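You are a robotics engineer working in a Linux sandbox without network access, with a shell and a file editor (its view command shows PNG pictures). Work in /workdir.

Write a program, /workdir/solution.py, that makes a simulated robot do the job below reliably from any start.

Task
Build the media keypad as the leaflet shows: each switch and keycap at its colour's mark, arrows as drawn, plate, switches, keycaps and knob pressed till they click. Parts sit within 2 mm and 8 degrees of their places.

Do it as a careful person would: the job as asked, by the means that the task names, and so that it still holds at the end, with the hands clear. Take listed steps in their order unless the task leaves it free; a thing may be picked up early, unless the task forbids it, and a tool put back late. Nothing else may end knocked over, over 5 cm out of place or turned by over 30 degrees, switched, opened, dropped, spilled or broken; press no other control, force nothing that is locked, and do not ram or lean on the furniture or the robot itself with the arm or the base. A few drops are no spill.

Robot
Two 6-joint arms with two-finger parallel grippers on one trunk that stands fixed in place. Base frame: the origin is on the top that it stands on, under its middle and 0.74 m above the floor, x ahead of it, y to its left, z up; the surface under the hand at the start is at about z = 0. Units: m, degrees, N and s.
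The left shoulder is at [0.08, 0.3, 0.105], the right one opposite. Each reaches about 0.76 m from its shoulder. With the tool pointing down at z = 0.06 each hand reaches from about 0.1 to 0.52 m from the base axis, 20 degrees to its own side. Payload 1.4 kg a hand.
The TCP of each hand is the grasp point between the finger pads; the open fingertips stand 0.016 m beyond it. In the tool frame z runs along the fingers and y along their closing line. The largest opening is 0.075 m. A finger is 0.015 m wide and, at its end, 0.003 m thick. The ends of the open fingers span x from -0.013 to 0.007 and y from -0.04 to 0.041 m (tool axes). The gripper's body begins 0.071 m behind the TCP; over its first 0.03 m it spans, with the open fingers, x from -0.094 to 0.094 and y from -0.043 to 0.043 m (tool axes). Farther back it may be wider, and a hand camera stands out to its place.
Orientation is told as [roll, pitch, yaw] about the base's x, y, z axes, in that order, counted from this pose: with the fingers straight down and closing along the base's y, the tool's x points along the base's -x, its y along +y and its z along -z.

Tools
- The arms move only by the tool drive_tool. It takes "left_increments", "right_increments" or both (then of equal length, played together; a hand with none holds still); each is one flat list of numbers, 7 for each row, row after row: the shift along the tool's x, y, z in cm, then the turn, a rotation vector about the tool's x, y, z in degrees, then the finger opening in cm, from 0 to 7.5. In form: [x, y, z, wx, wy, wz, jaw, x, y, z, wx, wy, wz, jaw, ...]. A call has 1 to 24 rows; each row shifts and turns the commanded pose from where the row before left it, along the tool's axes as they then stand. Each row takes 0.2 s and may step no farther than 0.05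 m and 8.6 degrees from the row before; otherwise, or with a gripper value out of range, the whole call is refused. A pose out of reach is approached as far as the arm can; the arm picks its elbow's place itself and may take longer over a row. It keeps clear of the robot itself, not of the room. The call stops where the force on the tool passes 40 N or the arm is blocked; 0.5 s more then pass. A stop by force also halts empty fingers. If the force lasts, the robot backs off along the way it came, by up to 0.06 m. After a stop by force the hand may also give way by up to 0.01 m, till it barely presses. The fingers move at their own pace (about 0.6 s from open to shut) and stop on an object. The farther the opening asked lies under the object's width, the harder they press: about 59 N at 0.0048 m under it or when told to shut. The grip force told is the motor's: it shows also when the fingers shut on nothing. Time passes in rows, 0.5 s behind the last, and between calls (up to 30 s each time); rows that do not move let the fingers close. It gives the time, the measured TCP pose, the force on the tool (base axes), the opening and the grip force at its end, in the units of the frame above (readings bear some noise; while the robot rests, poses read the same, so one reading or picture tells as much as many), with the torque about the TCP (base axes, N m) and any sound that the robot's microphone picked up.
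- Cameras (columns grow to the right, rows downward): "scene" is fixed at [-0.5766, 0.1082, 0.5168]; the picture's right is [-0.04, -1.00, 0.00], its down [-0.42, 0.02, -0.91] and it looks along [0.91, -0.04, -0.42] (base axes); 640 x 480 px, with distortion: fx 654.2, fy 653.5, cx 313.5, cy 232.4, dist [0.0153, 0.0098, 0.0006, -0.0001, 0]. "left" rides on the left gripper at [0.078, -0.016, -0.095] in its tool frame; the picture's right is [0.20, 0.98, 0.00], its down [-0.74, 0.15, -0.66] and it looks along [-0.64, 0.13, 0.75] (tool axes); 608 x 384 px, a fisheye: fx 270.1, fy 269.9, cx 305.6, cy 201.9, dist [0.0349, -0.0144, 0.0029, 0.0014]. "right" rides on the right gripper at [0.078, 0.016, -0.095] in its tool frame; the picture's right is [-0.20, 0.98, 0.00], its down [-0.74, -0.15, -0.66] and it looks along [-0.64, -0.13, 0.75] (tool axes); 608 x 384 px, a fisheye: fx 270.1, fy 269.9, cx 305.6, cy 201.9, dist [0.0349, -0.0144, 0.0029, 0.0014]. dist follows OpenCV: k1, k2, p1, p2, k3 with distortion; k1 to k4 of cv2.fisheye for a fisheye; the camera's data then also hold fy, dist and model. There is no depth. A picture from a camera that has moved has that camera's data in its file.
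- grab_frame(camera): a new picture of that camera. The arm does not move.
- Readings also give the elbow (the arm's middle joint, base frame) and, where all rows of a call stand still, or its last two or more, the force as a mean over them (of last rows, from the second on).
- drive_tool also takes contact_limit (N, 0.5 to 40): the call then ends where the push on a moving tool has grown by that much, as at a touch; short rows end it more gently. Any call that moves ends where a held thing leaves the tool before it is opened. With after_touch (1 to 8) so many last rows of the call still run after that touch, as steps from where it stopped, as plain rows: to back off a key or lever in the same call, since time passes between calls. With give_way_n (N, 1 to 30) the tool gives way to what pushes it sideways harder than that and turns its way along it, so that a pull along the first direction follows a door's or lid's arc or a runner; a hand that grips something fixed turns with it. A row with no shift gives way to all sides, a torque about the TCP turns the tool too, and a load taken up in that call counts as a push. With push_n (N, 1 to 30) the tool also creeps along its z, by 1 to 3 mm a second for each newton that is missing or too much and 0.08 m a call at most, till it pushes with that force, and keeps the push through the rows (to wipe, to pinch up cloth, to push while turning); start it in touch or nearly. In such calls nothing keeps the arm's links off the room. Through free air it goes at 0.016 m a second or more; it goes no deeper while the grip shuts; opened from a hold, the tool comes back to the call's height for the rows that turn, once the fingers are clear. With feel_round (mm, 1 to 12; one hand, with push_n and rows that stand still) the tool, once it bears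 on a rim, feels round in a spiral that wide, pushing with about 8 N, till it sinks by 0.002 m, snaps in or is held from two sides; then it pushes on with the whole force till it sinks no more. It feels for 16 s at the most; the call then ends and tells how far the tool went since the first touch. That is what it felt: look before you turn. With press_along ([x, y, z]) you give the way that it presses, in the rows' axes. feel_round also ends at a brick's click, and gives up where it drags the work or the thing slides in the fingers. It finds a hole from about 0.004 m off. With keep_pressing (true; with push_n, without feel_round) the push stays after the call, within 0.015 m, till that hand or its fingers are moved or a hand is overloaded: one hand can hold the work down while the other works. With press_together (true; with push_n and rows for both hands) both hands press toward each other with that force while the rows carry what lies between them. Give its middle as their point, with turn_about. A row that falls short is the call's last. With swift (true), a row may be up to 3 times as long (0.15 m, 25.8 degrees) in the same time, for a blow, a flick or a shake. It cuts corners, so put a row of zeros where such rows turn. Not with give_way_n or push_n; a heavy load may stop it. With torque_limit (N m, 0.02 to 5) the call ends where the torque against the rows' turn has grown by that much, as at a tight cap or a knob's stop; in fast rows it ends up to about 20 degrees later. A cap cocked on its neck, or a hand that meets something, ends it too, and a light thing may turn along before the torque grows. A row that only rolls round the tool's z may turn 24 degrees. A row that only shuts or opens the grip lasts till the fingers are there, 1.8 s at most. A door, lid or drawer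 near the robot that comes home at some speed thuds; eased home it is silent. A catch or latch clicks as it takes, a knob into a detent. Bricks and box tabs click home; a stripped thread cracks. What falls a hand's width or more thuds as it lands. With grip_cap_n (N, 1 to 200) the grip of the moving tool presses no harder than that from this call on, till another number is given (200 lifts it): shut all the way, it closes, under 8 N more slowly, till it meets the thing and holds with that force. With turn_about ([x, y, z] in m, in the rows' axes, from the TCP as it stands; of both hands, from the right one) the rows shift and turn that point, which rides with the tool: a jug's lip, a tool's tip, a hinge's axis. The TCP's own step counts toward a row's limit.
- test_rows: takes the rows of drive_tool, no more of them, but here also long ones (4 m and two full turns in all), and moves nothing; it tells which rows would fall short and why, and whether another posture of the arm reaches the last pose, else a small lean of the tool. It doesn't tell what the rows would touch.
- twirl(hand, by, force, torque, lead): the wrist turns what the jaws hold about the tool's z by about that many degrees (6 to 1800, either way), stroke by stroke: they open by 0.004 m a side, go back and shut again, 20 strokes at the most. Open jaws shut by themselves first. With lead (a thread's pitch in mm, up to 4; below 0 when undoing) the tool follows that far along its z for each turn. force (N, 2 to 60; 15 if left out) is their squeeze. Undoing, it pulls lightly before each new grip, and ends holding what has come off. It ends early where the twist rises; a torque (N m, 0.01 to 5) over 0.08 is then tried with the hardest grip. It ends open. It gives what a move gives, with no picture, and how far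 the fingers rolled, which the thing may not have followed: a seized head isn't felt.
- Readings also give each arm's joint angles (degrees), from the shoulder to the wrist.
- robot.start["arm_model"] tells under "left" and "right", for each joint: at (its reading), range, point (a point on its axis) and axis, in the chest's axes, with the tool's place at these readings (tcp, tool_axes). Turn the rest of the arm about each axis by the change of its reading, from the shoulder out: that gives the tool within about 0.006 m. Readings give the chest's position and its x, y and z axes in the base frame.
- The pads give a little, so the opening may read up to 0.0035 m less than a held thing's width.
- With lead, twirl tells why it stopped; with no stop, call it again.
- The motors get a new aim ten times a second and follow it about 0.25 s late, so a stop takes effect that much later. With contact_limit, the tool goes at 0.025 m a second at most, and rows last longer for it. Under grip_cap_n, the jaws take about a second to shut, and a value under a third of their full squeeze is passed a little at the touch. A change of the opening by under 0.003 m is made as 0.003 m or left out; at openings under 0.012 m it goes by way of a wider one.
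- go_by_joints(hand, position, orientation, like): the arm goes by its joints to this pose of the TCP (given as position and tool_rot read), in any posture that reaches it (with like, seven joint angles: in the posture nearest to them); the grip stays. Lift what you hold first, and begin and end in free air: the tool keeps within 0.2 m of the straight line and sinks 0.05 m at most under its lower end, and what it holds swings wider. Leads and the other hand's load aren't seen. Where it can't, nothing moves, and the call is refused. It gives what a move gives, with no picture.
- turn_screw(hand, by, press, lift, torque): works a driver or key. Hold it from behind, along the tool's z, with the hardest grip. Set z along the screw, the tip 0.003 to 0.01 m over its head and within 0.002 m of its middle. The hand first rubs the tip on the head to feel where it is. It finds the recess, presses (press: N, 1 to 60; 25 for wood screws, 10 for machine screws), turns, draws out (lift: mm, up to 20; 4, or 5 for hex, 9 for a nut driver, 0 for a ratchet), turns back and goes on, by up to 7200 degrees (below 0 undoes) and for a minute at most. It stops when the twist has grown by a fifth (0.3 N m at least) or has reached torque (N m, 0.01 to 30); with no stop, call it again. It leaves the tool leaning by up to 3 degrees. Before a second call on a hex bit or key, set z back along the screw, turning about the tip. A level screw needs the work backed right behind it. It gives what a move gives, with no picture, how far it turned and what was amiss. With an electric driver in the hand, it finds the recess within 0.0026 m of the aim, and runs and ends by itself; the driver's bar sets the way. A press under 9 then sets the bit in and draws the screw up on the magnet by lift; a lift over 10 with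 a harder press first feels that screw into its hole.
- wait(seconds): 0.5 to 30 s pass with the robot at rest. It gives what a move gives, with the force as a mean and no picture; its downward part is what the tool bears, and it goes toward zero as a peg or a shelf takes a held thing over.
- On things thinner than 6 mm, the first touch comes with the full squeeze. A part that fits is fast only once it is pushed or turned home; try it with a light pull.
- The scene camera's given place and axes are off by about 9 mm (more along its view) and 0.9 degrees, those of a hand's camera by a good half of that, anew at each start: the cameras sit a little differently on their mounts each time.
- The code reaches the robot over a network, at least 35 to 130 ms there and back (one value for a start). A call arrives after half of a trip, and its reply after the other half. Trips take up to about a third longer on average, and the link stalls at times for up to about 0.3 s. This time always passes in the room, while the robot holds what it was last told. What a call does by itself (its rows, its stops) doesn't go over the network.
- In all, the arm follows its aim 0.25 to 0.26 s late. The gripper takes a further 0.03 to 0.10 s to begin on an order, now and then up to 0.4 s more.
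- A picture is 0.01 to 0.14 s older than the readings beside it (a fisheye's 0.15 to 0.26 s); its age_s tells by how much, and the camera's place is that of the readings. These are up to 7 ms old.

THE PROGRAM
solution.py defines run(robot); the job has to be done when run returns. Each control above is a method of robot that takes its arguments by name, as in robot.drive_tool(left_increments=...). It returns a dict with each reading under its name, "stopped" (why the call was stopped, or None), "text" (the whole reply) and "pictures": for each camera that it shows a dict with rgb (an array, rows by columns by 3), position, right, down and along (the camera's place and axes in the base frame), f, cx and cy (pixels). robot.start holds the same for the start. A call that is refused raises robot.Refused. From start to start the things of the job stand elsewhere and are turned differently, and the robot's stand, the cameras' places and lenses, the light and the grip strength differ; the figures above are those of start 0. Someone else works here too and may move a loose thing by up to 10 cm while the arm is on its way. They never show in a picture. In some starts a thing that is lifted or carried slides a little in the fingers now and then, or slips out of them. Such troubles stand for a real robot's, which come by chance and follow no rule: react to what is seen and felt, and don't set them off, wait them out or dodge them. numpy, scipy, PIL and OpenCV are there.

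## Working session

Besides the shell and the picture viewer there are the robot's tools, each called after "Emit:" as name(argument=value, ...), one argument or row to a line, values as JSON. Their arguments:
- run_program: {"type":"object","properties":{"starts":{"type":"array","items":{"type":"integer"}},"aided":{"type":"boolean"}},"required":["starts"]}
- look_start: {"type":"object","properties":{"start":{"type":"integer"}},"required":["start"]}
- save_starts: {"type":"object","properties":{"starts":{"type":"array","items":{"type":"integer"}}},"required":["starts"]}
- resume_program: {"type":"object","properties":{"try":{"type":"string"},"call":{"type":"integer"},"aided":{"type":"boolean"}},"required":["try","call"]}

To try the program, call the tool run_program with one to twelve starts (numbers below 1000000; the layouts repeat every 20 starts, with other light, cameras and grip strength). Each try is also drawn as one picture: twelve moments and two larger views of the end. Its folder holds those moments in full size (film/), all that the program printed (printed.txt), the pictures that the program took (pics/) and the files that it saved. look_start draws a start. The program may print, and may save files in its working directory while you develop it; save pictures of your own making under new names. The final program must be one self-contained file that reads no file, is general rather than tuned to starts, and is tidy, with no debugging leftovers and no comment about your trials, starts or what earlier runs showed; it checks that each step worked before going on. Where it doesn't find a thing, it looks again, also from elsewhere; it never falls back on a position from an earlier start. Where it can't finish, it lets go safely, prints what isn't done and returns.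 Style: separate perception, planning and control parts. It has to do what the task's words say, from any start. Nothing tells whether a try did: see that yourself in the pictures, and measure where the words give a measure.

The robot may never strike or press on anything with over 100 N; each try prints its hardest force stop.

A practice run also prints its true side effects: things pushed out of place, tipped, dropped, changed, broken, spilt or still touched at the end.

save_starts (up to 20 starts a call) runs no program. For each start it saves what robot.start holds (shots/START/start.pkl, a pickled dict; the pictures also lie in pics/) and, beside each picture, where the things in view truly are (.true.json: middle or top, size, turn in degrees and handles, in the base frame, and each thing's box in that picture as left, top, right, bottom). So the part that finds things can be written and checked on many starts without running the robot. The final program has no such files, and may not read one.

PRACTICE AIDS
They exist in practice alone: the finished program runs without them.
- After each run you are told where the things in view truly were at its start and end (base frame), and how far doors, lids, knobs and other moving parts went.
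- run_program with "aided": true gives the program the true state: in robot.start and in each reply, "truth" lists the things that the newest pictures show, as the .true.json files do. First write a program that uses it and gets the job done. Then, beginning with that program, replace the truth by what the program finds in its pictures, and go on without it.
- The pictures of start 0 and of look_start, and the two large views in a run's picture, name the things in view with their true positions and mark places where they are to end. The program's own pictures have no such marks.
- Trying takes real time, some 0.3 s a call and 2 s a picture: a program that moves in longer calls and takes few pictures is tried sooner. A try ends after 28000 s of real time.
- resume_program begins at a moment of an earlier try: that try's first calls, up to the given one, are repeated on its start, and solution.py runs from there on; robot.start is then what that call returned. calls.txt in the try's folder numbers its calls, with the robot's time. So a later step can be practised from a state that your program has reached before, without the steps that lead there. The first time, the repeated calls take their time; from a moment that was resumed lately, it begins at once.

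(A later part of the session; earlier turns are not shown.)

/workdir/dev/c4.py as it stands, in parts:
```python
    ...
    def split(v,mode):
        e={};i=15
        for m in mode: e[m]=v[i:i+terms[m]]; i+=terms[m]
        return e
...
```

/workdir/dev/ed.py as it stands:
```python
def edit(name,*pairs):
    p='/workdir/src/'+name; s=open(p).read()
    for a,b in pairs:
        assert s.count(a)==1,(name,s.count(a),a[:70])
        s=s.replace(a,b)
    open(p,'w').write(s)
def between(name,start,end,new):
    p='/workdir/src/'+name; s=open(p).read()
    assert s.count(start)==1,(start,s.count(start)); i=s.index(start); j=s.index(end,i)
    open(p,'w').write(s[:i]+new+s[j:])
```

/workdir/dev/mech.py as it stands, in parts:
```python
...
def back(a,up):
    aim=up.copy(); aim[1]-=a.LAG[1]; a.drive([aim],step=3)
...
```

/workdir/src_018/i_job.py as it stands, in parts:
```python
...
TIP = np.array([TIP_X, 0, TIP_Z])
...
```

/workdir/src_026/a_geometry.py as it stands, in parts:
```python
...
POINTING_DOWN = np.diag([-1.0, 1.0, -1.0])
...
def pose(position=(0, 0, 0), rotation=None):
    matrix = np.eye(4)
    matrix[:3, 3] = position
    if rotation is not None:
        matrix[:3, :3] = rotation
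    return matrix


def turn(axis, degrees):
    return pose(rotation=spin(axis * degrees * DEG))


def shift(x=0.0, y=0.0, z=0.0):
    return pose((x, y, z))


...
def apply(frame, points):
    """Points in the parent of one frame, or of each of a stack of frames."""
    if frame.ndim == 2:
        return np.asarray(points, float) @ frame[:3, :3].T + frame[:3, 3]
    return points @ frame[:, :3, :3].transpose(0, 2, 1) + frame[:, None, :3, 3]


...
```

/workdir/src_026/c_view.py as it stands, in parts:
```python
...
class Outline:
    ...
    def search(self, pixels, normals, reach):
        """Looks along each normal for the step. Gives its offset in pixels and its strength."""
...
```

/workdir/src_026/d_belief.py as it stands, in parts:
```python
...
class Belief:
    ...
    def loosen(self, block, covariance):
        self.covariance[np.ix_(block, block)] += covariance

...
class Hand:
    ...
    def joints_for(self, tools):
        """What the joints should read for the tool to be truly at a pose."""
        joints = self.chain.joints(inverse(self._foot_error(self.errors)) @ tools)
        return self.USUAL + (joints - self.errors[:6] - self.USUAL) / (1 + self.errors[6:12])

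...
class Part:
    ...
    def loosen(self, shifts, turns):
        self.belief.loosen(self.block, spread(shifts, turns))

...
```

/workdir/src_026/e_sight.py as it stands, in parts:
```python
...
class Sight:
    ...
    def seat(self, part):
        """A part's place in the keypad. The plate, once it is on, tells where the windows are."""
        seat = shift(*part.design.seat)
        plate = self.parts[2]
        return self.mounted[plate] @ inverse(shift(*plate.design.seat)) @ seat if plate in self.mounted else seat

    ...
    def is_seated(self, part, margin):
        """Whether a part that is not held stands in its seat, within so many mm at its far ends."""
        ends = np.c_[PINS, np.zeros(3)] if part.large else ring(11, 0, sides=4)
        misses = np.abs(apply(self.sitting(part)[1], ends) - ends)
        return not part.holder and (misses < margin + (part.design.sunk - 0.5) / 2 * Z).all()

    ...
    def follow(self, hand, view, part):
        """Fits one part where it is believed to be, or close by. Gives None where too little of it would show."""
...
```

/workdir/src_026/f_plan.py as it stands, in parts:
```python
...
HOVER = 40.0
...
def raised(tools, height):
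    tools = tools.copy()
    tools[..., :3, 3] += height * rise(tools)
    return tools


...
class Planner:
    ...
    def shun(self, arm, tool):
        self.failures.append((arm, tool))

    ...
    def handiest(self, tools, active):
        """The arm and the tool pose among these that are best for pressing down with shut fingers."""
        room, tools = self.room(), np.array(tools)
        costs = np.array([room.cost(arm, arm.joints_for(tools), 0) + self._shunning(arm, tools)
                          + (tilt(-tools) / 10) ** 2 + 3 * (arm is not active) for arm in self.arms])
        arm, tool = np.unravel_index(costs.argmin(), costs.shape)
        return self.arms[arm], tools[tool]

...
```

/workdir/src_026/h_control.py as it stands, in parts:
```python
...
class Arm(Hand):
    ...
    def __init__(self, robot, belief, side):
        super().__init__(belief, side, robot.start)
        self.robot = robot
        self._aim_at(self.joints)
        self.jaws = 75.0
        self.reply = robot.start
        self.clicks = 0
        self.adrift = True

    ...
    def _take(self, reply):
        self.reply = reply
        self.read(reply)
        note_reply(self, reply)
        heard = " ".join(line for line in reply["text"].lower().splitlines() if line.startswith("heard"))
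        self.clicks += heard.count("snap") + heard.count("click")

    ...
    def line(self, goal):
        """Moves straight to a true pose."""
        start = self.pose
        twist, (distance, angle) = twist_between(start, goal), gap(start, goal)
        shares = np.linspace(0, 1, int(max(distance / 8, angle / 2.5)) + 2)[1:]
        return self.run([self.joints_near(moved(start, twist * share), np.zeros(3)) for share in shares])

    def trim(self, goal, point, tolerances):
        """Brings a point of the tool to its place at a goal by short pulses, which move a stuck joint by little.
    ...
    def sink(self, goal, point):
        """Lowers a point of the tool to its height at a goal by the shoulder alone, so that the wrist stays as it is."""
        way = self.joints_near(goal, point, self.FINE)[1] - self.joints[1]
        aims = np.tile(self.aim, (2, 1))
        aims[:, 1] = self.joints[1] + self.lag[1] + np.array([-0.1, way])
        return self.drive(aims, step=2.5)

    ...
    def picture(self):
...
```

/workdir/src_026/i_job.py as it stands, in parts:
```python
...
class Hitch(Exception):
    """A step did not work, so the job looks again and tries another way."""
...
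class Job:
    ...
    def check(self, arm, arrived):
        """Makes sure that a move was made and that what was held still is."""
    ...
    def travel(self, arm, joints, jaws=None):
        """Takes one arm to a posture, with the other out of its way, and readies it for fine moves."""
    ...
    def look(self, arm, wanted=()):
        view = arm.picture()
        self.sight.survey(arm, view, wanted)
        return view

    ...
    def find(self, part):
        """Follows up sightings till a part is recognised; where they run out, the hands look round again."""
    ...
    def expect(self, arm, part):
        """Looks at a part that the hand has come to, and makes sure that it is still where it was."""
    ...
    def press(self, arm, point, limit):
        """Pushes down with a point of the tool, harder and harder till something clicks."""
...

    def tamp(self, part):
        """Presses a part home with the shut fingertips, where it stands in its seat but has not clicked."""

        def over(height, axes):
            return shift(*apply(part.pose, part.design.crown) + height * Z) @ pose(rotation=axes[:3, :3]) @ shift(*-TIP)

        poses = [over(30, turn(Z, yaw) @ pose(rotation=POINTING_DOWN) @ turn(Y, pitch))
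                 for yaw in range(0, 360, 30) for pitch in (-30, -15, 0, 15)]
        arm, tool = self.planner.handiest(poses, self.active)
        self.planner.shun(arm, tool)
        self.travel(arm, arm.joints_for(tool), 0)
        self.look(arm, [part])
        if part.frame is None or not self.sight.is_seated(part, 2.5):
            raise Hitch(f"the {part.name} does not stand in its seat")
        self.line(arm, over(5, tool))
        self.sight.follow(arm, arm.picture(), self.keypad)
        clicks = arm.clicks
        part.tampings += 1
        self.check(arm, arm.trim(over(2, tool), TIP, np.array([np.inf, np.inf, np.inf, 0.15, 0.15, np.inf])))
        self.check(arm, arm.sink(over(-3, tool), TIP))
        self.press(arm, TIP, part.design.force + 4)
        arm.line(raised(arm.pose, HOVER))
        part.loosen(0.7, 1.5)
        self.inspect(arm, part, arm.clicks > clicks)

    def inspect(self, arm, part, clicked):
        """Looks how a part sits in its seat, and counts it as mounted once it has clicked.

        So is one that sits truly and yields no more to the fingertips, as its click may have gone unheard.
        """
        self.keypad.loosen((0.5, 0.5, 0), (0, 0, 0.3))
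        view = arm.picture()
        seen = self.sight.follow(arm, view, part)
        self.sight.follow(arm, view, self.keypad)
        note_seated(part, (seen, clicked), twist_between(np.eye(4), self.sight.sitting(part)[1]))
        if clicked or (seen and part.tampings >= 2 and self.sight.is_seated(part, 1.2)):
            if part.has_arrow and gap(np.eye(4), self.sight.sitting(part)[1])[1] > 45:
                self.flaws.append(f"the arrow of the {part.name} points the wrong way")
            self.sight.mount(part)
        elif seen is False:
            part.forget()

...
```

```bash
cd /workdir/dev; cat > t_a.py <<'E'
import re,glob,numpy as np,collections
rows=[]
for f in sorted(glob.glob('/workdir/runs/02[2-6]_start*/notes.txt')):
    cur=None; side=None; tl=0
    for l in open(f):
        m=re.search(r'leg .* (left|right) cost .* tilt ([\d.]+)',l)
        if m: side,tl=m.group(1),float(m.group(2))
        if ' GRIP ' in l and 'switch ' in l and 'plate' not in l:
            w=float(re.search(r'switch ([\d.-]+)',l).group(1)); v=np.array(re.findall(r'\[([^\[\]]*)\]',l)[1].split(),float)
            cur=dict(run=f.split('/')[3],k=l.split()[0],w=w,v=v,side=side,tilt=tl,held=None,out='?'); rows.append(cur)
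        elif cur and ' HELD ' in l: cur['held']=np.array(re.findall(r'\[([^\[\]]*)\]',l)[1].split(),float)
        elif cur and 'slipped' in l: cur['out']='SLIP'; cur['at']=l.split()[0]; cur=None
        elif cur and 'SEATED' in l: cur['out']='ok'; cur=None
        elif ' GRIP ' in l: cur=None
w=np.array([r['w'] for r in rows]); print(len(rows),np.histogram(w,np.arange(12,16.1,0.25)))
for r in rows:
    if r['out']=='SLIP' or abs(r['v']).max()>1.5 : print(r)
by=collections.defaultdict(list)
for r in rows: by[r['run']].append(r['w'])
for k,v in by.items(): print(k,v)
E
python t_a.py
```

```text
379 (array([  0,   0,   0,   0,  49, 138,  13,  22,  28,  85,  31,   1,   0,
         0,   0,   0]), array([12.  , 12.25, 12.5 , 12.75, 13.  , 13.25, 13.5 , 13.75, 14.  ,
       14.25, 14.5 , 14.75, 15.  , 15.25, 15.5 , 15.75, 16.  ]))
{'run': '022_start62', 'k': '[402', 'w': 14.3, 'v': array([ 0.29,  0.39, -2.05]), 'side': 'left', 'tilt': 0.0, 'held': array([ 0.2,  0.1, -2.2, -0.4, -0.8,  0.4]), 'out': '?'}
{'run': '022_start63', 'k': '[388', 'w': 14.3, 'v': array([-0.64,  0.61, -1.57]), 'side': 'left', 'tilt': 0.0, 'held': array([-0.8, -0. , -1.4, -0.3, -1.4,  0.4]), 'out': '?'}
{'run': '023_start87', 'k': '[419', 'w': 13.0, 'v': array([0.34, 1.17, 2.47]), 'side': 'right', 'tilt': 15.0, 'held': array([ 0.6, -0.2,  3. ,  0.7, -1.4,  0.2]), 'out': 'ok'}
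{'run': '023_start89', 'k': '[376', 'w': 14.3, 'v': array([-0.13,  0.52, -1.89]), 'side': 'left', 'tilt': 0.0, 'held': array([-0.7, -0.2, -2.4, -0.3, -1.1,  1.2]), 'out': '?'}
{'run': '023_start90', 'k': '[335', 'w': 13.2, 'v': array([-0.16, -0.43,  1.93]), 'side': 'right', 'tilt': 15.0, 'held': array([ -2.2,   1.4,   1.9,  -6.7, -13.1,   3. ]), 'out': '?'}
{'run': '023_start91', 'k': '[298', 'w': 19.1, 'v': array([-0.03,  0.92,  2.03]), 'side': 'left', 'tilt': 15.0, 'held': array([ 0. ,  0.6,  1. , -2.5,  1.8,  0.2]), 'out': '?'}
{'run': '023_start98', 'k': '[246', 'w': 0.0, 'v': array([ 0.06, -2.45, 11.02]), 'side': 'left', 'tilt': 0.0, 'held': None, 'out': '?'}
{'run': '024_start101', 'k': '[207', 'w': 13.2, 'v': array([-0.44, -0.19,  0.14]), 'side': 'left', 'tilt': 0.0, 'held': None, 'out': 'SLIP', 'at': '[212'}
{'run': '024_start101', 'k': '[255', 'w': 14.1, 'v': array([-0.58,  0.83, -1.6 ]), 'side': 'left', 'tilt': 0.0, 'held': array([-0.9,  0.3, -1. , -1.7, -1. ,  0. ]), 'out': 'ok'}
{'run': '024_start102', 'k': '[559', 'w': 13.2, 'v': array([ 1.96, -2.82,  2.26]), 'side': 'left', 'tilt': 0.0, 'held': array([ 5.2,  0.2,  1.7, -0.8, -2.3,  0.3]), 'out': 'ok'}
{'run': '024_start103', 'k': '[172', 'w': 4.3, 'v': array([ 1.16, -2.25,  5.1 ]), 'side': 'left', 'tilt': 0.0, 'held': None, 'out': '?'}
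{'run': '024_start103', 'k': '[356', 'w': 14.2, 'v': array([0.32, 0.46, 0.37]), 'side': 'left', 'tilt': 0.0, 'held': array([-0.1,  0.2,  0.4, -0.8, -1.8, -0.4]), 'out': 'SLIP', 'at': '[364'}
{'run': '024_start103', 'k': '[428', 'w': 14.4, 'v': array([-0.64,  0.12,  0.11]), 'side': 'left', 'tilt': 90.0, 'held': array([-1.4,  0.1,  0.7,  0.1, -1.7,  0.4]), 'out': 'SLIP', 'at': '[436'}
{'run': '024_start116', 'k': '[244', 'w': 14.1, 'v': array([-0.09, -0.49, -0.08]), 'side': 'right', 'tilt': 15.0, 'held': array([-0.5, -0.2,  0.3,  0.5,  0. , -0.3]), 'out': 'SLIP', 'at': '[252'}
{'run': '024_start116', 'k': '[411', 'w': 14.4, 'v': array([0.16, 0.14, 0.  ]), 'side': 'left', 'tilt': 15.0, 'held': None, 'out': 'SLIP', 'at': '[416'}
{'run': '025_start103', 'k': '[168', 'w': 4.3, 'v': array([ 1.64, -0.5 ,  5.64]), 'side': 'left', 'tilt': 0.0, 'held': None, 'out': '?'}
{'run': '025_start126', 'k': '[240', 'w': 0.0, 'v': array([ 3.62, -3.13,  6.45]), 'side': 'left', 'tilt': 0.0, 'held': None, 'out': '?'}
{'run': '025_start126', 'k': '[632', 'w': 4.4, 'v': array([0.86, 0.26, 5.77]), 'side': 'left', 'tilt': 0.0, 'held': None, 'out': '?'}
{'run': '025_start131', 'k': '[360', 'w': 13.2, 'v': array([ 0.56, -1.45,  3.51]), 'side': 'left', 'tilt': 0.0, 'held': array([-0.4, -0.1,  2.6,  0.8, -2. , -0.1]), 'out': 'ok'}
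{'run': '025_start139', 'k': '[553', 'w': 4.4, 'v': array([1.44, 0.86, 6.66]), 'side': 'right', 'tilt': 15.0, 'held': None, 'out': '?'}
{'run': '026_start140', 'k': '[160', 'w': 13.3, 'v': array([ 1.66, -2.35,  1.61]), 'side': 'left', 'tilt': 0.0, 'held': array([-1.1,  0.2,  1.2, -0.9, -1.9, -0. ]), 'out': 'SLIP', 'at': '[180'}
{'run': '026_start140', 'k': '[218', 'w': 13.5, 'v': array([1.32, 0.34, 1.41]), 'side': 'left', 'tilt': 0.0, 'held': None, 'out': 'SLIP', 'at': '[223'}
{'run': '026_start146', 'k': '[199', 'w': 13.3, 'v': array([ 0.67, -0.42,  1.89]), 'side': 'left', 'tilt': 0.0, 'held': array([-0.8, -0.1,  1.7,  0.4, -1.7,  0.3]), 'out': 'ok'}
{'run': '026_start151', 'k': '[223', 'w': 14.5, 'v': array([-0.28,  0.1 , -1.69]), 'side': 'left', 'tilt': 0.0, 'held': array([-0.3, -0. , -1.7,  0.3, -2.4, -0.2]), 'out': 'ok'}
{'run': '026_start155', 'k': '[348', 'w': 13.3, 'v': array([-0.04, -0.21, -1.69]), 'side': 'right', 'tilt': 0.0, 'held': array([-0.5, -0.1, -0.6,  0.4, -1.1,  0. ]), 'out': '?'}
{'run': '026_start179', 'k': '[643', 'w': 13.2, 'v': array([1.22, 0.4 , 1.77]), 'side': 'right', 'tilt': 15.0, 'held': array([-1.3, -0.1,  2.4, -0.2, -0.2,  0.5]), 'out': 'ok'}
022_start48 [13.2, 13.2, 13.3, 13.3, 13.2]
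022_start62 [13.9, 13.3, 13.3, 14.3, 13.3, 14.3, 14.4]
022_start63 [13.3, 13.3, 13.5, 13.3, 14.3, 13.5]
022_start64 [13.4, 13.4, 13.2, 13.4, 13.4]
022_start65 [13.2, 13.2, 18.9, 14.1, 13.2, 13.5]
022_start66 [13.4, 13.2, 13.9, 13.4, 13.2]
022_start67 [13.3, 14.3, 13.4, 13.2, 14.0]
022_start72 [13.4, 13.4, 14.5, 14.5, 14.5]
022_start74 [13.3, 13.3, 14.4, 14.4, 13.3, 13.3, 13.3]
022_start75 [14.3, 14.5, 13.2, 14.5, 13.2]
022_start77 [14.4, 13.3, 13.3, 14.4, 14.4]
022_start85 [13.9, 14.3, 18.8, 14.3, 13.3, 13.3]
023_start105 [13.3, 13.3, 18.7, 14.0, 13.3, 13.3]
023_start80 [14.3, 13.4, 14.3, 14.3, 13.4]
023_start81 [13.3, 14.4, 13.3, 13.3, 13.3]
023_start82 [13.3, 14.3, 14.5, 14.3, 13.3, 14.5, 14.3, 14.5]
023_start87 [13.9, 13.2, 13.3, 13.2, 13.0]
023_start89 [13.3, 14.3, 13.3, 14.3, 14.3, 13.9]
023_start90 [13.2, 13.2, 14.3, 13.2, 13.2, 14.0]
023_start91 [13.2, 14.9, 19.1, 14.2, 14.5, 14.2, 14.2, 13.2]
023_start93 [14.4, 13.3, 14.6, 14.4, 14.4, 14.2, 13.9, 13.3]
023_start96 [13.4, 13.3, 13.3, 13.4, 13.4, 13.4]
023_start98 [13.7, 13.3, 0.0, 14.4, 13.3, 14.4]
023_start99 [14.5, 14.5, 14.3, 13.3, 14.5, 14.5, 14.3, 14.3]
024_start100 [14.0, 13.3, 14.3, 13.3, 13.3]
024_start101 [13.5, 13.2, 14.1, 13.8, 14.4, 14.4, 14.4, 13.2, 13.2]
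024_start102 [14.0, 14.2, 13.9, 14.3, 13.4, 13.2]
024_start103 [4.3, 13.4, 13.9, 14.4, 14.2, 14.4, 14.4, 14.4, 13.1, 14.1]
024_start109 [13.9, 13.2, 13.5, 14.5, 13.5]
024_start113 [13.9, 13.3, 14.6, 14.3, 14.6, 13.3, 13.3, 13.3]
024_start116 [14.1, 14.4, 14.3, 13.4, 14.3, 14.4, 14.7, 13.2, 13.4, 14.3]
024_start117 [14.3, 14.3, 13.2, 14.3, 13.9]
024_start119 [13.4, 13.4, 14.0, 14.3, 13.4, 13.4, 13.4]
024_start125 [14.4, 13.3, 18.7, 14.4, 13.3, 13.3]
024_start89 [13.9, 14.3, 13.9, 13.3, 13.6, 13.3]
024_start96 [14.3, 13.4, 13.4, 13.4, 13.3, 14.3]
025_start103 [4.3, 13.3, 14.1, 14.2, 14.2, 14.4, 13.4]
025_start120 [14.3, 13.9, 13.3, 13.3, 13.3, 13.3]
025_start122 [14.3, 13.9, 13.2, 14.1, 13.4, 13.4]
025_start126 [14.4, 0.0, 13.3, 14.4, 14.4, 13.2, 4.4, 4.3, 13.2, 14.4]
025_start127 [13.4, 13.4, 13.4, 14.0, 14.3, 13.2, 13.4]
025_start128 [13.1, 13.3, 14.2, 13.1, 13.1]
025_start130 [13.3, 13.3, 14.4, 13.3, 13.3]
025_start131 [13.3, 13.3, 13.2, 13.3, 13.3]
025_start132 [14.5, 13.3, 13.3, 14.5, 13.9]
025_start134 [13.2, 13.2, 14.4, 13.2, 13.2, 13.2]
025_start135 [14.0, 14.4, 13.2, 13.4, 13.2]
025_start139 [14.3, 13.4, 13.9, 13.3, 4.4, 14.3, 13.4, 13.3]
026_start140 [13.3, 13.5, 14.4, 14.4, 14.4, 13.3, 13.3, 13.5, 13.9]
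026_start141 [14.0, 14.3, 14.3, 14.3, 14.3, 13.4]
026_start146 [13.9, 13.3, 14.3, 13.1, 14.4]
026_start149 [13.3, 13.3, 13.3, 13.3, 13.3]
026_start151 [14.5, 13.4, 14.5, 13.4, 13.4]
026_start152 [14.4, 13.4, 13.4, 14.4, 14.4]
026_start154 [13.1, 13.3, 13.3, 13.1, 13.3]
026_start155 [14.2, 13.4, 13.3, 13.4, 13.3, 14.4, 13.4]
026_start156 [13.8, 13.6, 14.4, 13.4, 14.0]
026_start159 [13.7, 14.4, 14.0, 13.3, 13.3, 13.3]
026_start179 [14.5, 14.5, 13.2, 14.5, 14.5, 14.5, 14.2, 14.5, 14.5, 14.5, 13.2, 14.5, 13.5]
026_start199 [13.9, 13.3, 13.3, 14.3, 13.4, 13.3]
```

View /workdir/dev/v/a.png

```text
The path /workdir/dev/v/a.png does not exist. Please provide a valid path.
```

```bash
cd /workdir/dev; cat pk.py; ls -la ../v/a.png v/a.png 2>&1; grep -n "def handiest" -A22 ../src/f_plan.py; grep -n "def shun" -A14 ../src/f_plan.py; cat ed.py build.py final.py
```

```text
"""pictures of calls: python pk.py RUN cols scale k1 k2 ..."""
import sys,pickle,cv2,numpy as np
from mont import mont
L=pickle.load(open(f'/workdir/runs/{sys.argv[1]}/rec.pkl','rb')); ims=[]
for k in map(int,sys.argv[4:]):
    for c,p in L[k][2]['pictures'].items():
        im=cv2.imdecode(p['rgb'],-1)[:,:,::-1]
        if c=='scene': continue
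        im=im[::-1,::-1].copy(); cv2.putText(im,f'{k} {c}',(3,14),0,.5,(0,255,255),1); ims.append(im)
mont(ims,'/workdir/v/a.png',int(sys.argv[2]),float(sys.argv[3]),flip=False)
ls: cannot access 'v/a.png': No such file or directory
-rw-r--r-- 1 agent agent 2114632 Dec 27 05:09 ../v/a.png
176:    def handiest(self, tools, active):
177-        """The arm and the tool pose among these that are best for pressing down with shut fingers."""
178-        room, tools = self.room(), np.array(tools)
179-        costs = np.array([room.cost(arm, arm.joints_for(tools), 0) + self._shunning(arm, tools)
180-                          + (tilt(-tools) / 10) ** 2 + 3 * (arm is not active) for arm in self.arms])
181-        arm, tool = np.unravel_index(costs.argmin(), costs.shape)
182-        return self.arms[arm], tools[tool]
183-
184-    def lead(self, part, visited):
185-        """The most promising point at which to look for a part, given those looked at already, or None."""
186-        sight, tone = self.sight, part.design.tone
187-        tones, area = (COLOURS, 90) if tone == "white" else ([tone], 7000 if part.large else 300)
188-        blobs = [blob for blob in sight.sightings if blob.tone in tones
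189-                 and abs(np.log(blob.area / area)) < 1.9 and not sight.leaflet.hides(blob.eye, blob.ray)]
190-        points = np.array([blob.at(10) for blob in blobs]).reshape(-1, 3)
191-        near = 70 if part.large else 25
192-        backing = (np.linalg.norm(points[:, None] - points, axis=-1) < near).sum(1).clip(0, 4)
193-        shadows = 3 * (tone == "black" and not part.large)
194-        leads = [(blob.distance / 200 + abs(np.log(blob.area / area)) + shadows - count / 2, point)
195-                 for blob, point, count in zip(blobs, points, backing)]
196-        if part.last_seen is not None:
197-            around = ring(85, 10, *part.last_seen[:2], 5)
198-            leads += [(1.5, np.r_[part.last_seen[:2], 10]), *((4, point) for point in around[sight.outside(around) < 30])]
112:    def shun(self, arm, tool):
113-        self.failures.append((arm, tool))
114-
115-    def forgive(self):
116-        self.failures = []
117-
118-    def _shunning(self, arm, tools):
119-        counts = np.zeros(len(tools))
120-        for failed, tool in self.failures:
121-            alike = (tools[:, :3, :3] * tool[:3, :3]).sum((1, 2)) > 1 + 2 * np.cos(20 * DEG)
122-            counts += (failed is arm) * alike * (np.linalg.norm(tools[:, :3, 3] - tool[:3, 3], axis=1) < 25)
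123-        return counts * (5 + 2 * counts)
124-
125-    def _bent(self, room, arm, start, goal):
126-        """The straight way between two postures, bent as far as needed but never swung outward, with its worst cost."""
def edit(name,*pairs):
    p='/workdir/src/'+name; s=open(p).read()
    for a,b in pairs:
        assert s.count(a)==1,(name,s.count(a),a[:70])
        s=s.replace(a,b)
    open(p,'w').write(s)
def between(name,start,end,new):
    p='/workdir/src/'+name; s=open(p).read()
    assert s.count(start)==1,(start,s.count(start)); i=s.index(start); j=s.index(end,i)
    open(p,'w').write(s[:i]+new+s[j:])
import sys
from load import *
s=source().replace('def run(robot)','def main(robot)')+open('/workdir/dev/hooks.py').read()
for f in sys.argv[1:]: s+=open(f).read()
open('/workdir/solution.py','w').write(s)
"""writes the tidy solution.py (no hooks, no notes)"""
import re,sys
from load import *
lines=[l for l in source().split('\n') if not re.match(r'\s*note(_\w+)?\(.*\)$',l)]
s='\n'.join(lines).replace('JOB[0] = ','').rstrip('\n')+'\n'
assert not re.search(r'\bnote(_\w+)?\(|JOB',s)
compile(s,'solution.py','exec')
open(sys.argv[1] if len(sys.argv)>1 else '/workdir/solution.py','w').write(s)
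```

View /workdir/v/a.png

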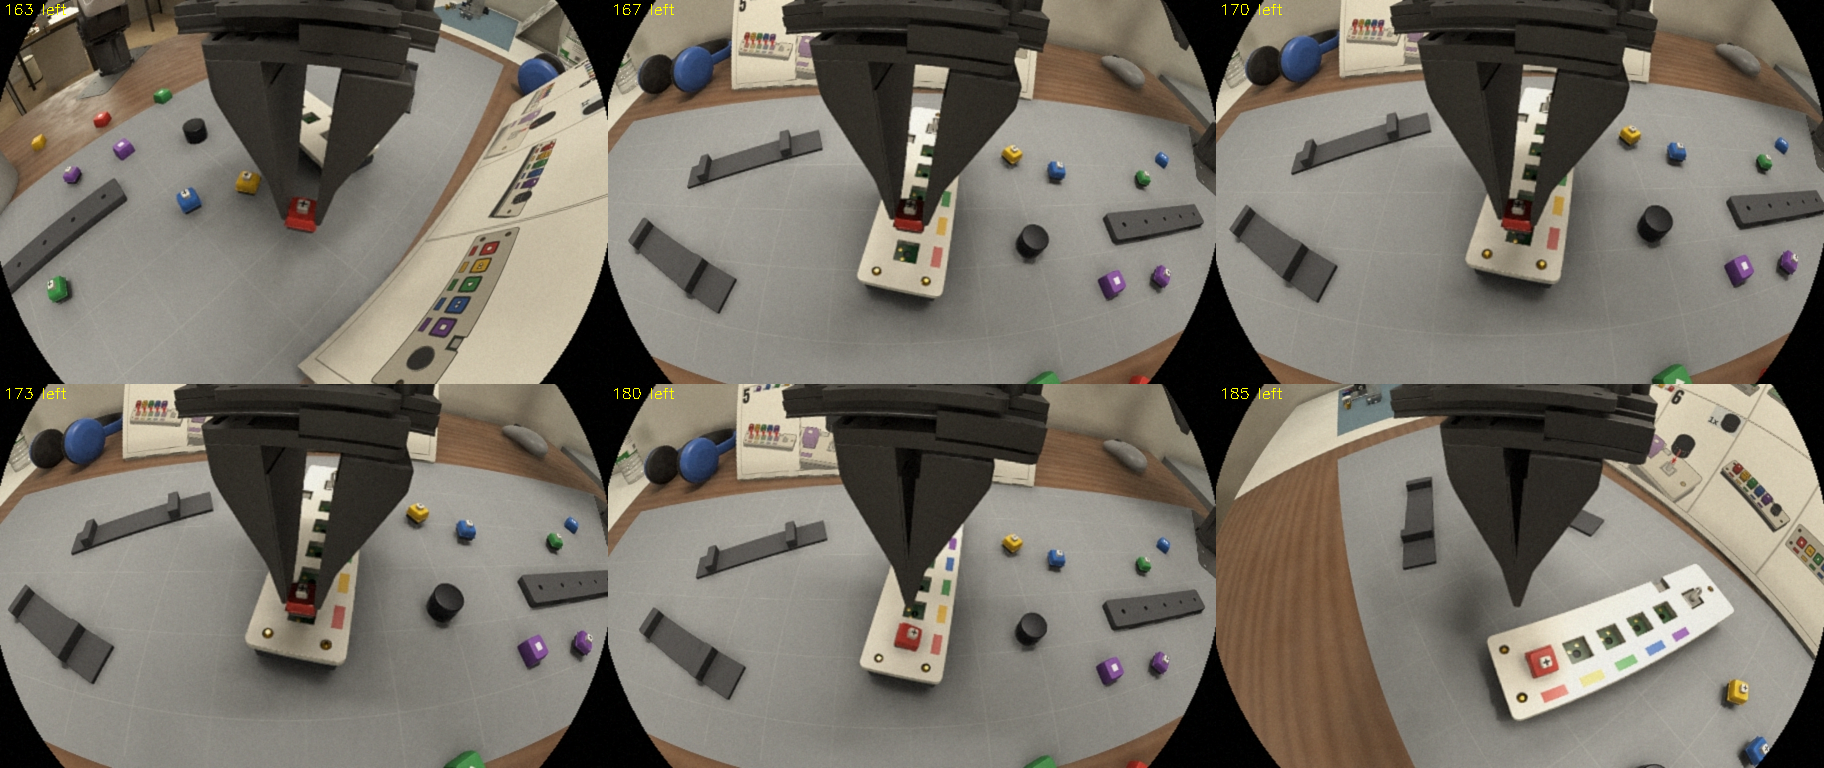

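```bash
cd /workdir/dev; cat > t_e.py <<'E'
from ed import *
edit('h_control.py',
('''        self.clicks += heard.count("snap") + heard.count("click")''','''        self.clicks += heard.count("snap") + heard.count("click") - heard.count("pop")'''),
('''        self.clicks = 0
''','''        self.clicks = 0     # how many it has heard, less the pops of parts that came loose again
'''))
between('i_job.py','    def tamp(self, part):','    def inspect(self','''    def poke(self, part, point, force):
        """Presses with the shut fingertips on a point of the keypad, or of a part that stands in its seat."""

        def over(height, axes):
            return shift(*apply(part.pose, point) + height * Z) @ pose(rotation=axes[:3, :3]) @ shift(*-TIP)

        poses = [over(30, turn(Z, yaw) @ pose(rotation=POINTING_DOWN) @ turn(Y, pitch))
                 for yaw in range(0, 360, 30) for pitch in (-30, -15, 0, 15)]
        arm, tool = self.planner.handiest(poses, self.active)
        self.planner.shun(arm, tool)
        self.travel(arm, arm.joints_for(tool), 0)
        self.expect(arm, self.keypad) if part is self.keypad else self.look(arm, [part])
        if part is not self.keypad and (part.frame is None or not self.sight.is_seated(part, 2.5)):
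            raise Hitch(f"the {part.name} does not stand in its seat")
        self.line(arm, over(5, tool))
        self.sight.follow(arm, arm.picture(), self.keypad)
        part.tampings += 1
        self.check(arm, arm.trim(over(2, tool), TIP, np.array([np.inf, np.inf, np.inf, 0.15, 0.15, np.inf])))
        self.check(arm, arm.sink(over(-3, tool), TIP))
        self.press(arm, TIP, force)
        arm.line(raised(arm.pose, HOVER))
        part.loosen(0.7, 1.5) if part is not self.keypad else None

    def tamp(self, part):
        """Presses a part home that stands in its seat but has not clicked."""
        missing = self.missing_clicks()
        self.poke(part, part.design.crown, part.design.force + 4)
        part.loosen(0.7, 1.5)
        self.inspect(self.active, part, self.missing_clicks() < missing)

    def missing_clicks(self):
        return sum(part.design.force > 0 for part in self.sight.mounted) - sum(arm.clicks for arm in self.arms)

    def secure(self):
        """Once a mounted part has popped loose, presses on the top of each stack till it has clicked back."""
        stacks = list({part.design.seat[0]: part for part in self.sight.mounted}.values())
        for part in reversed(stacks[1:] or stacks):
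            for _ in range(3 * (self.missing_clicks() > self.excused)):
                with contextlib.suppress(Hitch):
                    self.find(self.keypad)
                    self.poke(self.keypad, apply(self.sight.mounted[part], part.design.crown), FIRMEST)
                    break
        self.excused = max(self.missing_clicks(), 0)

''')
E
grep -n "HOVER =" ../src/*.py; grep -n "^[A-Z_, ]* = " ../src/a_geometry.py ../src/f_plan.py; sed -n 1,30p ../src/a_geometry.py
```

```text
../src/f_plan.py:5:HOVER = 40.0
../src/a_geometry.py:21:DEG = np.pi / 180
../src/a_geometry.py:22:X, Y, Z = np.eye(3)
../src/a_geometry.py:23:POINTING_DOWN = np.diag([-1.0, 1.0, -1.0])
../src/f_plan.py:5:HOVER = 40.0
../src/f_plan.py:6:STOPOVER = 18.0     # the cost of setting a part down and taking it anew
../src/f_plan.py:7:TOO_COSTLY = 150.0
../src/f_plan.py:8:BERTH = 25.0        # the extra room round the pole where a place is free to choose
../src/f_plan.py:31:    CLUTTER = 18
"""Builds the media keypad: board, plate, five switches, five keycaps and the knob.

Lengths are in mm and angles in degrees unless said otherwise. A pose is a 4x4 matrix.
A twist is a shift and a rotation vector (rad) about a frame's own origin, in its parent's axes.
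"""
import contextlib
import itertools
from dataclasses import dataclass

import cv2
import numpy as np
from scipy.linalg import block_diag
from scipy.ndimage import binary_fill_holes
from scipy.spatial import ConvexHull
from scipy.spatial.transform import Rotation

# ======================================================================================
# Geometry
# ======================================================================================

DEG = np.pi / 180
X, Y, Z = np.eye(3)
POINTING_DOWN = np.diag([-1.0, 1.0, -1.0])


def spin(vector):
    """Rotation matrix of a rotation vector (rad)."""
    return cv2.Rodrigues(np.array(vector, float))[0]
```

```bash
cd /workdir; cat src/f_plan.py
```

```text
# ======================================================================================
# Planning
# ======================================================================================

HOVER = 40.0
STOPOVER = 18.0     # the cost of setting a part down and taking it anew
TOO_COSTLY = 150.0
BERTH = 25.0        # the extra room round the pole where a place is free to choose


def rise(tools):
    """The way up for a tool that keeps its pads in their planes."""
    closing = tools[..., :3, 1]
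    return unit(Z - closing * closing[..., 2:])


def raised(tools, height):
    tools = tools.copy()
    tools[..., :3, 3] += height * rise(tools)
    return tools


def widened(image, radius):
    size = 2 * round(radius / Ground.CELL) + 1
    return cv2.dilate(image, cv2.getStructuringElement(cv2.MORPH_ELLIPSE, (size, size)))


class Room:
    """What a plan has to keep clear of: the table, the known parts, clutter and the leaflet."""

    CLUTTER = 18

    def __init__(self, ground, leaflet, parts, berth):
        self.ground, self.leaflet, self.berth = ground, leaflet, berth
        self.tops = np.zeros(ground.SHAPE, np.float32)
        solids = [apply(part.pose, solid.vertices) for part in parts for solid in part.solids]
        for points in sorted(solids, key=lambda points: points[:, 2].max()):
            cv2.fillConvexPoly(self.tops, cv2.convexHull(np.int32(ground.cells(points)[::-1]).T), points[:, 2].max())
        heights = np.maximum(self.tops, self.CLUTTER * np.float32(ground.labels == Ground.CLUTTER))
        self.near, self.wide = widened(heights, 4), widened(heights, 12)

    def crowding(self, tools, opening, load, moving):
        """Cost of each tool pose. A hand on its way needs more room than one that is placed, its body more than its tips."""
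        probes = hand_probes(opening)
        points, body = apply(tools, np.vstack([probes, load])), np.flatnonzero(probes[:, 2] < -40)
        cells = self.ground.cells(points)

        def sunk(tops, among=slice(None)):
            return (tops[cells] - points[..., 2])[..., among].max(-1)

        intrusion = self.leaflet.intrusion(points).max(-1)
        cost = 0.5 * (intrusion + 25).clip(0) + 60 * ramp(intrusion, -3, 15) + 100 * ramp(sunk(self.tops), 0, 2)
        if moving:
            return cost + (sunk(self.wide) + 22).clip(0)
        cost += 5 * ramp(sunk(self.near), 0, 4) + 1.5 * ramp(sunk(self.wide), 0, 8)
        return cost + 20 * ramp(sunk(self.near, body), 0, 4)

    def is_clear(self, places, part, margin):
        """Whether a part would have the table to itself at each of these places."""
        heights = self.wide if margin > 4 else self.near
        return heights[self.ground.cells(apply(places, part.contour()))].max(1, initial=0) == 0

    def cost(self, arm, joints, opening, moving=False, load=np.zeros((0, 3))):
        """Cost of each posture, from the joints' limits, the robot itself and the room."""
        margin = arm.chain.margin(joints)
        costs = np.where(margin > 1, (10 - margin).clip(0) ** 2 / 20, np.inf)
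        able = margin > 1
        centres, radii = hand_balls(opening, arm.chain.sign)
        centres, radii = np.vstack([centres, load]), np.r_[radii, np.zeros(len(load))]
        clearance = arm.chain.clearance(joints[able], centres, radii, self.berth)
        crowding = self.crowding(arm.tools_at(joints[able]), opening, load, moving)
        stretched = (75 - joints[able, 2]).clip(0) / 14
        costs[able] += (20 - clearance).clip(0) ** 2 / 18 + crowding + (not moving) * stretched ** 2
        return costs


@dataclass
class Leg:
    """One carry: the arm, the tool's pose on the part, and where the part goes."""

    arm: Hand
    grasp: np.ndarray
    width: float
    place: np.ndarray
    seat: np.ndarray    # the part's pose in the keypad; none where it is only set down on the way

    def has_slid(self, part):
        """Whether the held part sits so differently by now that the carry has to be planned anew."""
        return max(gap(inverse(self.grasp), part.frame)) > 5.5


class Planner:
    """Chooses routes, points of view and grasps, and shuns those that have failed."""

    def __init__(self, arms, sight):
        self.arms, self.sight = arms, sight
        self.failures = []
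        self.random = np.random.default_rng(1)

    def room(self, without=None, berth=0):
        lying = [part for part in self.sight.known() if part is not without and not part.holder]
        return Room(self.sight.ground, self.sight.leaflet, lying, berth)

    def _load(self, arm):
        held = self.sight.held_by(arm)
        return apply(held.frame, held.contour()) if held else np.zeros((0, 3))

    def crowding(self, arm):
        """How much too near to things the hand is for setting out."""
        return self.room().crowding(arm.pose, arm.opening, self._load(arm), True)

    def shun(self, arm, tool):
        self.failures.append((arm, tool))

    def forgive(self):
        self.failures = []

    def _shunning(self, arm, tools):
        counts = np.zeros(len(tools))
        for failed, tool in self.failures:
            alike = (tools[:, :3, :3] * tool[:3, :3]).sum((1, 2)) > 1 + 2 * np.cos(20 * DEG)
            counts += (failed is arm) * alike * (np.linalg.norm(tools[:, :3, 3] - tool[:3, 3], axis=1) < 25)
        return counts * (5 + 2 * counts)

    def _bent(self, room, arm, start, goal):
        """The straight way between two postures, bent as far as needed but never swung outward, with its worst cost."""
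        load, usual, best = self._load(arm), np.array([10, 10, 12, 10, 10, 20]), np.zeros((2, 6))
        low, high = arm.chain.LOW + 1.5, arm.chain.HIGH - 1.5
        low[0] = min(start[0], goal[0]) - 2
        shares = (1 - np.cos(np.linspace(0, np.pi, 25)))[:, None] / 2
        straight = start + shares * (goal - start)
        bows = np.sin(np.pi * shares).clip(0) ** 0.7 * np.c_[np.ones(25), 1 - 2 * shares]
        ends = room.cost(arm, straight[[0, -1]], arm.opening, True, load).clip(0, 500)
        excused = (ends * ramp(np.c_[shares, 1 - shares], 0.2, 0)).max(1)
        for scale in (1, 1, 0.5, 1.5, 0.7, 0.3) * 3:
            steps = scale * self.random.standard_normal((40, 2, 6)) * self.random.uniform(0, 1.4, (40, 2, 1))
            bends = np.vstack([[best, 0.7 * best], best + steps]).clip(-3, 3)
            paths = np.clip(straight + bows @ (bends * usual), low, high)
            costs = room.cost(arm, paths.reshape(-1, 6), arm.opening, True, load).reshape(len(paths), -1)
            excess = (costs - excused).clip(0, 500)
            choice = ((excess + excess ** 2 / 4).sum(1) + 4 * (bends ** 2).sum((1, 2))).argmin()
            best = bends[choice]
            if excess[choice].max() < 4:
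                break
        return paths[choice, 2::2], excess[choice].max()

    def route(self, arm, goal, berth):
        """Joint angles on the way to a goal. Where the direct way is barred, the hand is drawn in on the way."""
        room, start, options = self.room(berth=berth), arm.joints, []
        first, last = (np.r_[joints[0], Chain.PARKED[1:5], joints[5]] for joints in (start, goal))
        for stations in ((start, goal), (start, first, goal), (start, last, goal), (start, first, last, goal)):
            paths, costs = zip(*(self._bent(room, arm, *ends) for ends in zip(stations, stations[1:])))
            options.append((max(costs) + len(stations), np.vstack(paths)))
            if max(costs) < 6:
                break
        note('route', arm.side, goal, 'costs', np.array([option[0] for option in options]))
        return min(options, key=lambda option: option[0])[1]

    def outlook(self, arm, joints, wander):
        """A posture for a survey near the given one, drawn in as far as it takes to stay well off the leaflet."""
        shares = np.linspace(0, 1, 6)
        joints = joints + wander * self.random.uniform((0, -4, 0, -8, -10, -18), (10, 0, 4, 0, 10, 18))
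        postures = joints + shares[:, None] * np.minimum(joints[1] + 20, 30) * np.array([0, -1, 0.9, 0.1, 0, 0])
        nearness = self.sight.leaflet.intrusion(apply(arm.tools_at(postures), hand_probes(75))).max(1) + 80
        return postures[(self.room().cost(arm, postures, 75, True) + 0.2 * nearness.clip(0) + 3 * shares).argmin()]

    def _viewing(self, room, arm, tools, points):
        """Cost of looking at some points from each tool pose."""
        costs = room.cost(arm, arm.joints_for(tools), arm.opening, True, self._load(arm))
        return costs + 15 * (1 - self.sight.visible(arm, tools, points)) + (tilt(-tools) / 20) ** 2

    def best_view(self, arm, tools, part):
        """The tool pose among these that is easiest to reach and shows the most of a part."""
        return tools[self._viewing(self.room(), arm, np.array(tools), apply(part.pose, part.contour())).argmin()]

    def handiest(self, tools, active):
        """The arm and the tool pose among these that are best for pressing down with shut fingers."""
        room, tools = self.room(), np.array(tools)
        costs = np.array([room.cost(arm, arm.joints_for(tools), 0) + self._shunning(arm, tools)
                          + (tilt(-tools) / 10) ** 2 + 3 * (arm is not active) for arm in self.arms])
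        arm, tool = np.unravel_index(costs.argmin(), costs.shape)
        return self.arms[arm], tools[tool]

    def lead(self, part, visited):
        """The most promising point at which to look for a part, given those looked at already, or None."""
        sight, tone = self.sight, part.design.tone
        tones, area = (COLOURS, 90) if tone == "white" else ([tone], 7000 if part.large else 300)
        blobs = [blob for blob in sight.sightings if blob.tone in tones
                 and abs(np.log(blob.area / area)) < 1.9 and not sight.leaflet.hides(blob.eye, blob.ray)]
        points = np.array([blob.at(10) for blob in blobs]).reshape(-1, 3)
        near = 70 if part.large else 25
        backing = (np.linalg.norm(points[:, None] - points, axis=-1) < near).sum(1).clip(0, 4)
        shadows = 3 * (tone == "black" and not part.large)
        leads = [(blob.distance / 200 + abs(np.log(blob.area / area)) + shadows - count / 2, point)
                 for blob, point, count in zip(blobs, points, backing)]
        if part.last_seen is not None:
            around = ring(85, 10, *part.last_seen[:2], 5)
            leads += [(1.5, np.r_[part.last_seen[:2], 10]), *((4, point) for point in around[sight.outside(around) < 30])]
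        visits = [sum(np.linalg.norm(point - before) < near for before in visited) for _, point in leads]
        leads = [(cost + sight.outside(point) / 100 + 3 * count, point)
                 for (cost, point), count in zip(leads, visits) if sight.leaflet.intrusion(point) < 0]
        cost, point = min(leads, key=lambda lead: lead[0], default=(np.inf, None))
        return point if cost < 6.5 else None

    def viewpoint(self, point, large, active):
        """An arm and a tool pose from which a part at a point would show well, or None."""
        distance, radius = (235, 85) if large else (170, 25)
        around = np.vstack([point, *(ring(size, point[2], *point[:2], 8) for size in (radius / 2, radius))])
        axes = np.array([turn(Z, yaw) @ pose(rotation=POINTING_DOWN) @ turn(Y, pitch) @ turn(X, lean)
                         for yaw in range(0, 360, 30) for pitch in (-20, 0, 20, 40) for lean in (-25, 0, 25)])
        gazes = unit(np.array([(-0.34, 0, 0.94), (-0.5, 0, 0.87), (-0.35, 0.45, 0.82), (-0.35, -0.45, 0.82)]))
        slant = np.arccos(-gazes @ axes[:, 2, :3].T).ravel() / DEG
        room, options = self.room(), []
        for arm, other in zip(self.arms, self.arms[::-1]):
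            tools = np.vstack([pose(point) @ axes @ pose(-arm.seat[:3, 3] - distance * gaze) for gaze in gazes])
            costs = self._viewing(room, arm, tools, around) + self._shunning(arm, tools) + ((slant - 20) / 15) ** 2
            costs += 2 * (arm is not active) + 25 * bool(self.sight.held_by(other))
            options.append((costs.min(), arm, tools[costs.argmin()]))
        cost, arm, tool = min(options, key=lambda option: option[0])
        note('viewpoint', point, arm.side, cost)
        return (arm, tool) if cost < TOO_COSTLY / 3 else None

    def _holding(self, room, places, grasps, widths, spare, upright):
        """Cost of holding a part at each place, for each arm and each grasp. Narrow grasps are the safer ones."""
        tools = np.array(places)[:, None] @ grasps
        lean = tilt(-tools)
        able = lean < 55
        costs = np.full((len(places), len(self.arms), len(grasps)), np.inf)
        for index, arm in enumerate(self.arms):
            there, above = (room.cost(arm, arm.joints_for(raised(tools[able], height)), min(widths) + spare)
                            for height in (0, HOVER))
            costs[:, index][able] = (np.maximum(there, above) + self._shunning(arm, tools[able])
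                                     + upright * (lean[able] / 15) ** 2)
        return (costs + widths - min(widths)).reshape(len(places), -1)

    def _stopovers(self, room, part, rests):
        """Poses on bare table at which a part may be set down."""
        spots = self.sight.bare_spots(room, 24, 60 if part.large else 25)
        places = np.array([shift(*spot) @ turn(Z, yaw) @ rest
                           for spot in spots for yaw in range(0, 360, 30) for rest in rests]).reshape(-1, 4, 4)
        return places[room.is_clear(places, part, 12)]

    def riddance(self, part):
        """The carry that sets a held part down as it is, or None."""
        room, arm, grasp = self.room(berth=BERTH), part.holder, inverse(part.frame)
        lying = pose(rotation=part.pose[:3, :3])
        places = self._stopovers(room, part, [shift(z=-apply(lying, part.points)[:, 2].min()) @ lying])
        costs = room.cost(arm, arm.joints_for(places @ grasp), arm.opening + 10) + self._shunning(arm, places @ grasp)
        costs += np.linalg.norm(places[:, :3, 3] - part.pose[:3, 3], axis=1) / 100
        return Leg(arm, grasp, arm.opening + 2, places[costs.argmin()], None) if (costs < TOO_COSTLY).any() else None

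    def leg(self, part, keypad):
        """The first carry of the cheapest way to bring a part to its seat, or None."""
        design, room = part.design, self.room(without=part)
        grasps, widths = map(list, zip(*design.grasps()))
        if part.holder:
            grasps, widths = grasps + [inverse(part.frame)], widths + [max(widths[0], part.holder.opening + 1)]
        grasps = np.array(grasps)
        if part.holder:
            start = np.full((len(self.arms), len(grasps)), np.inf)
            start[self.arms.index(part.holder), -1] = 0
        else:
            start = self._holding(room, [part.pose], grasps, widths, 14, 0.5)
        seats = [self.sight.seat(part) @ turn(Z, yaw) for yaw in design.turns]
        places = [keypad.pose @ seat for seat in seats]
        by_corners = np.tile(np.array(widths) > widths[0] + 3, len(self.arms))
        upright = 1.3 if part.large else 6
        to_go = seated = self._holding(room, places, grasps, widths, 8, upright) + TOO_COSTLY * by_corners
        there, resting = seated[:0], design.resting()
        for rests, worth in ((resting[:1], STOPOVER), ([] if part.large else resting[1:], 2.5 * STOPOVER)):
            stops = self._stopovers(room, part, rests) if rests and (start.ravel() + to_go).min() > worth else []
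            if len(stops):
                places, seats = places + list(stops), seats + [None] * len(stops)
                there = np.vstack([there, self._holding(self.room(part, BERTH), stops, grasps, widths, 14, 0.5)])
                for _ in range(2):
                    to_go = np.vstack([seated, there + STOPOVER + (there + to_go.min(0)).min(1, keepdims=True)])
        totals = start.ravel() + to_go
        place, choice = np.unravel_index(totals.argmin(), totals.shape)
        arm, grasp = divmod(choice, len(grasps))
        note('leg', part.name, self.arms[arm].side, 'cost', totals.min(), start.ravel()[choice], 'tilt', tilt(-grasps[grasp]), 'to', places[place][:3, 3], 'SEAT' if seats[place] is not None else 'STOPOVER')
        if totals.min() < TOO_COSTLY:
            return Leg(self.arms[arm], grasps[grasp], widths[grasp], places[place], seats[place])
        return None
```

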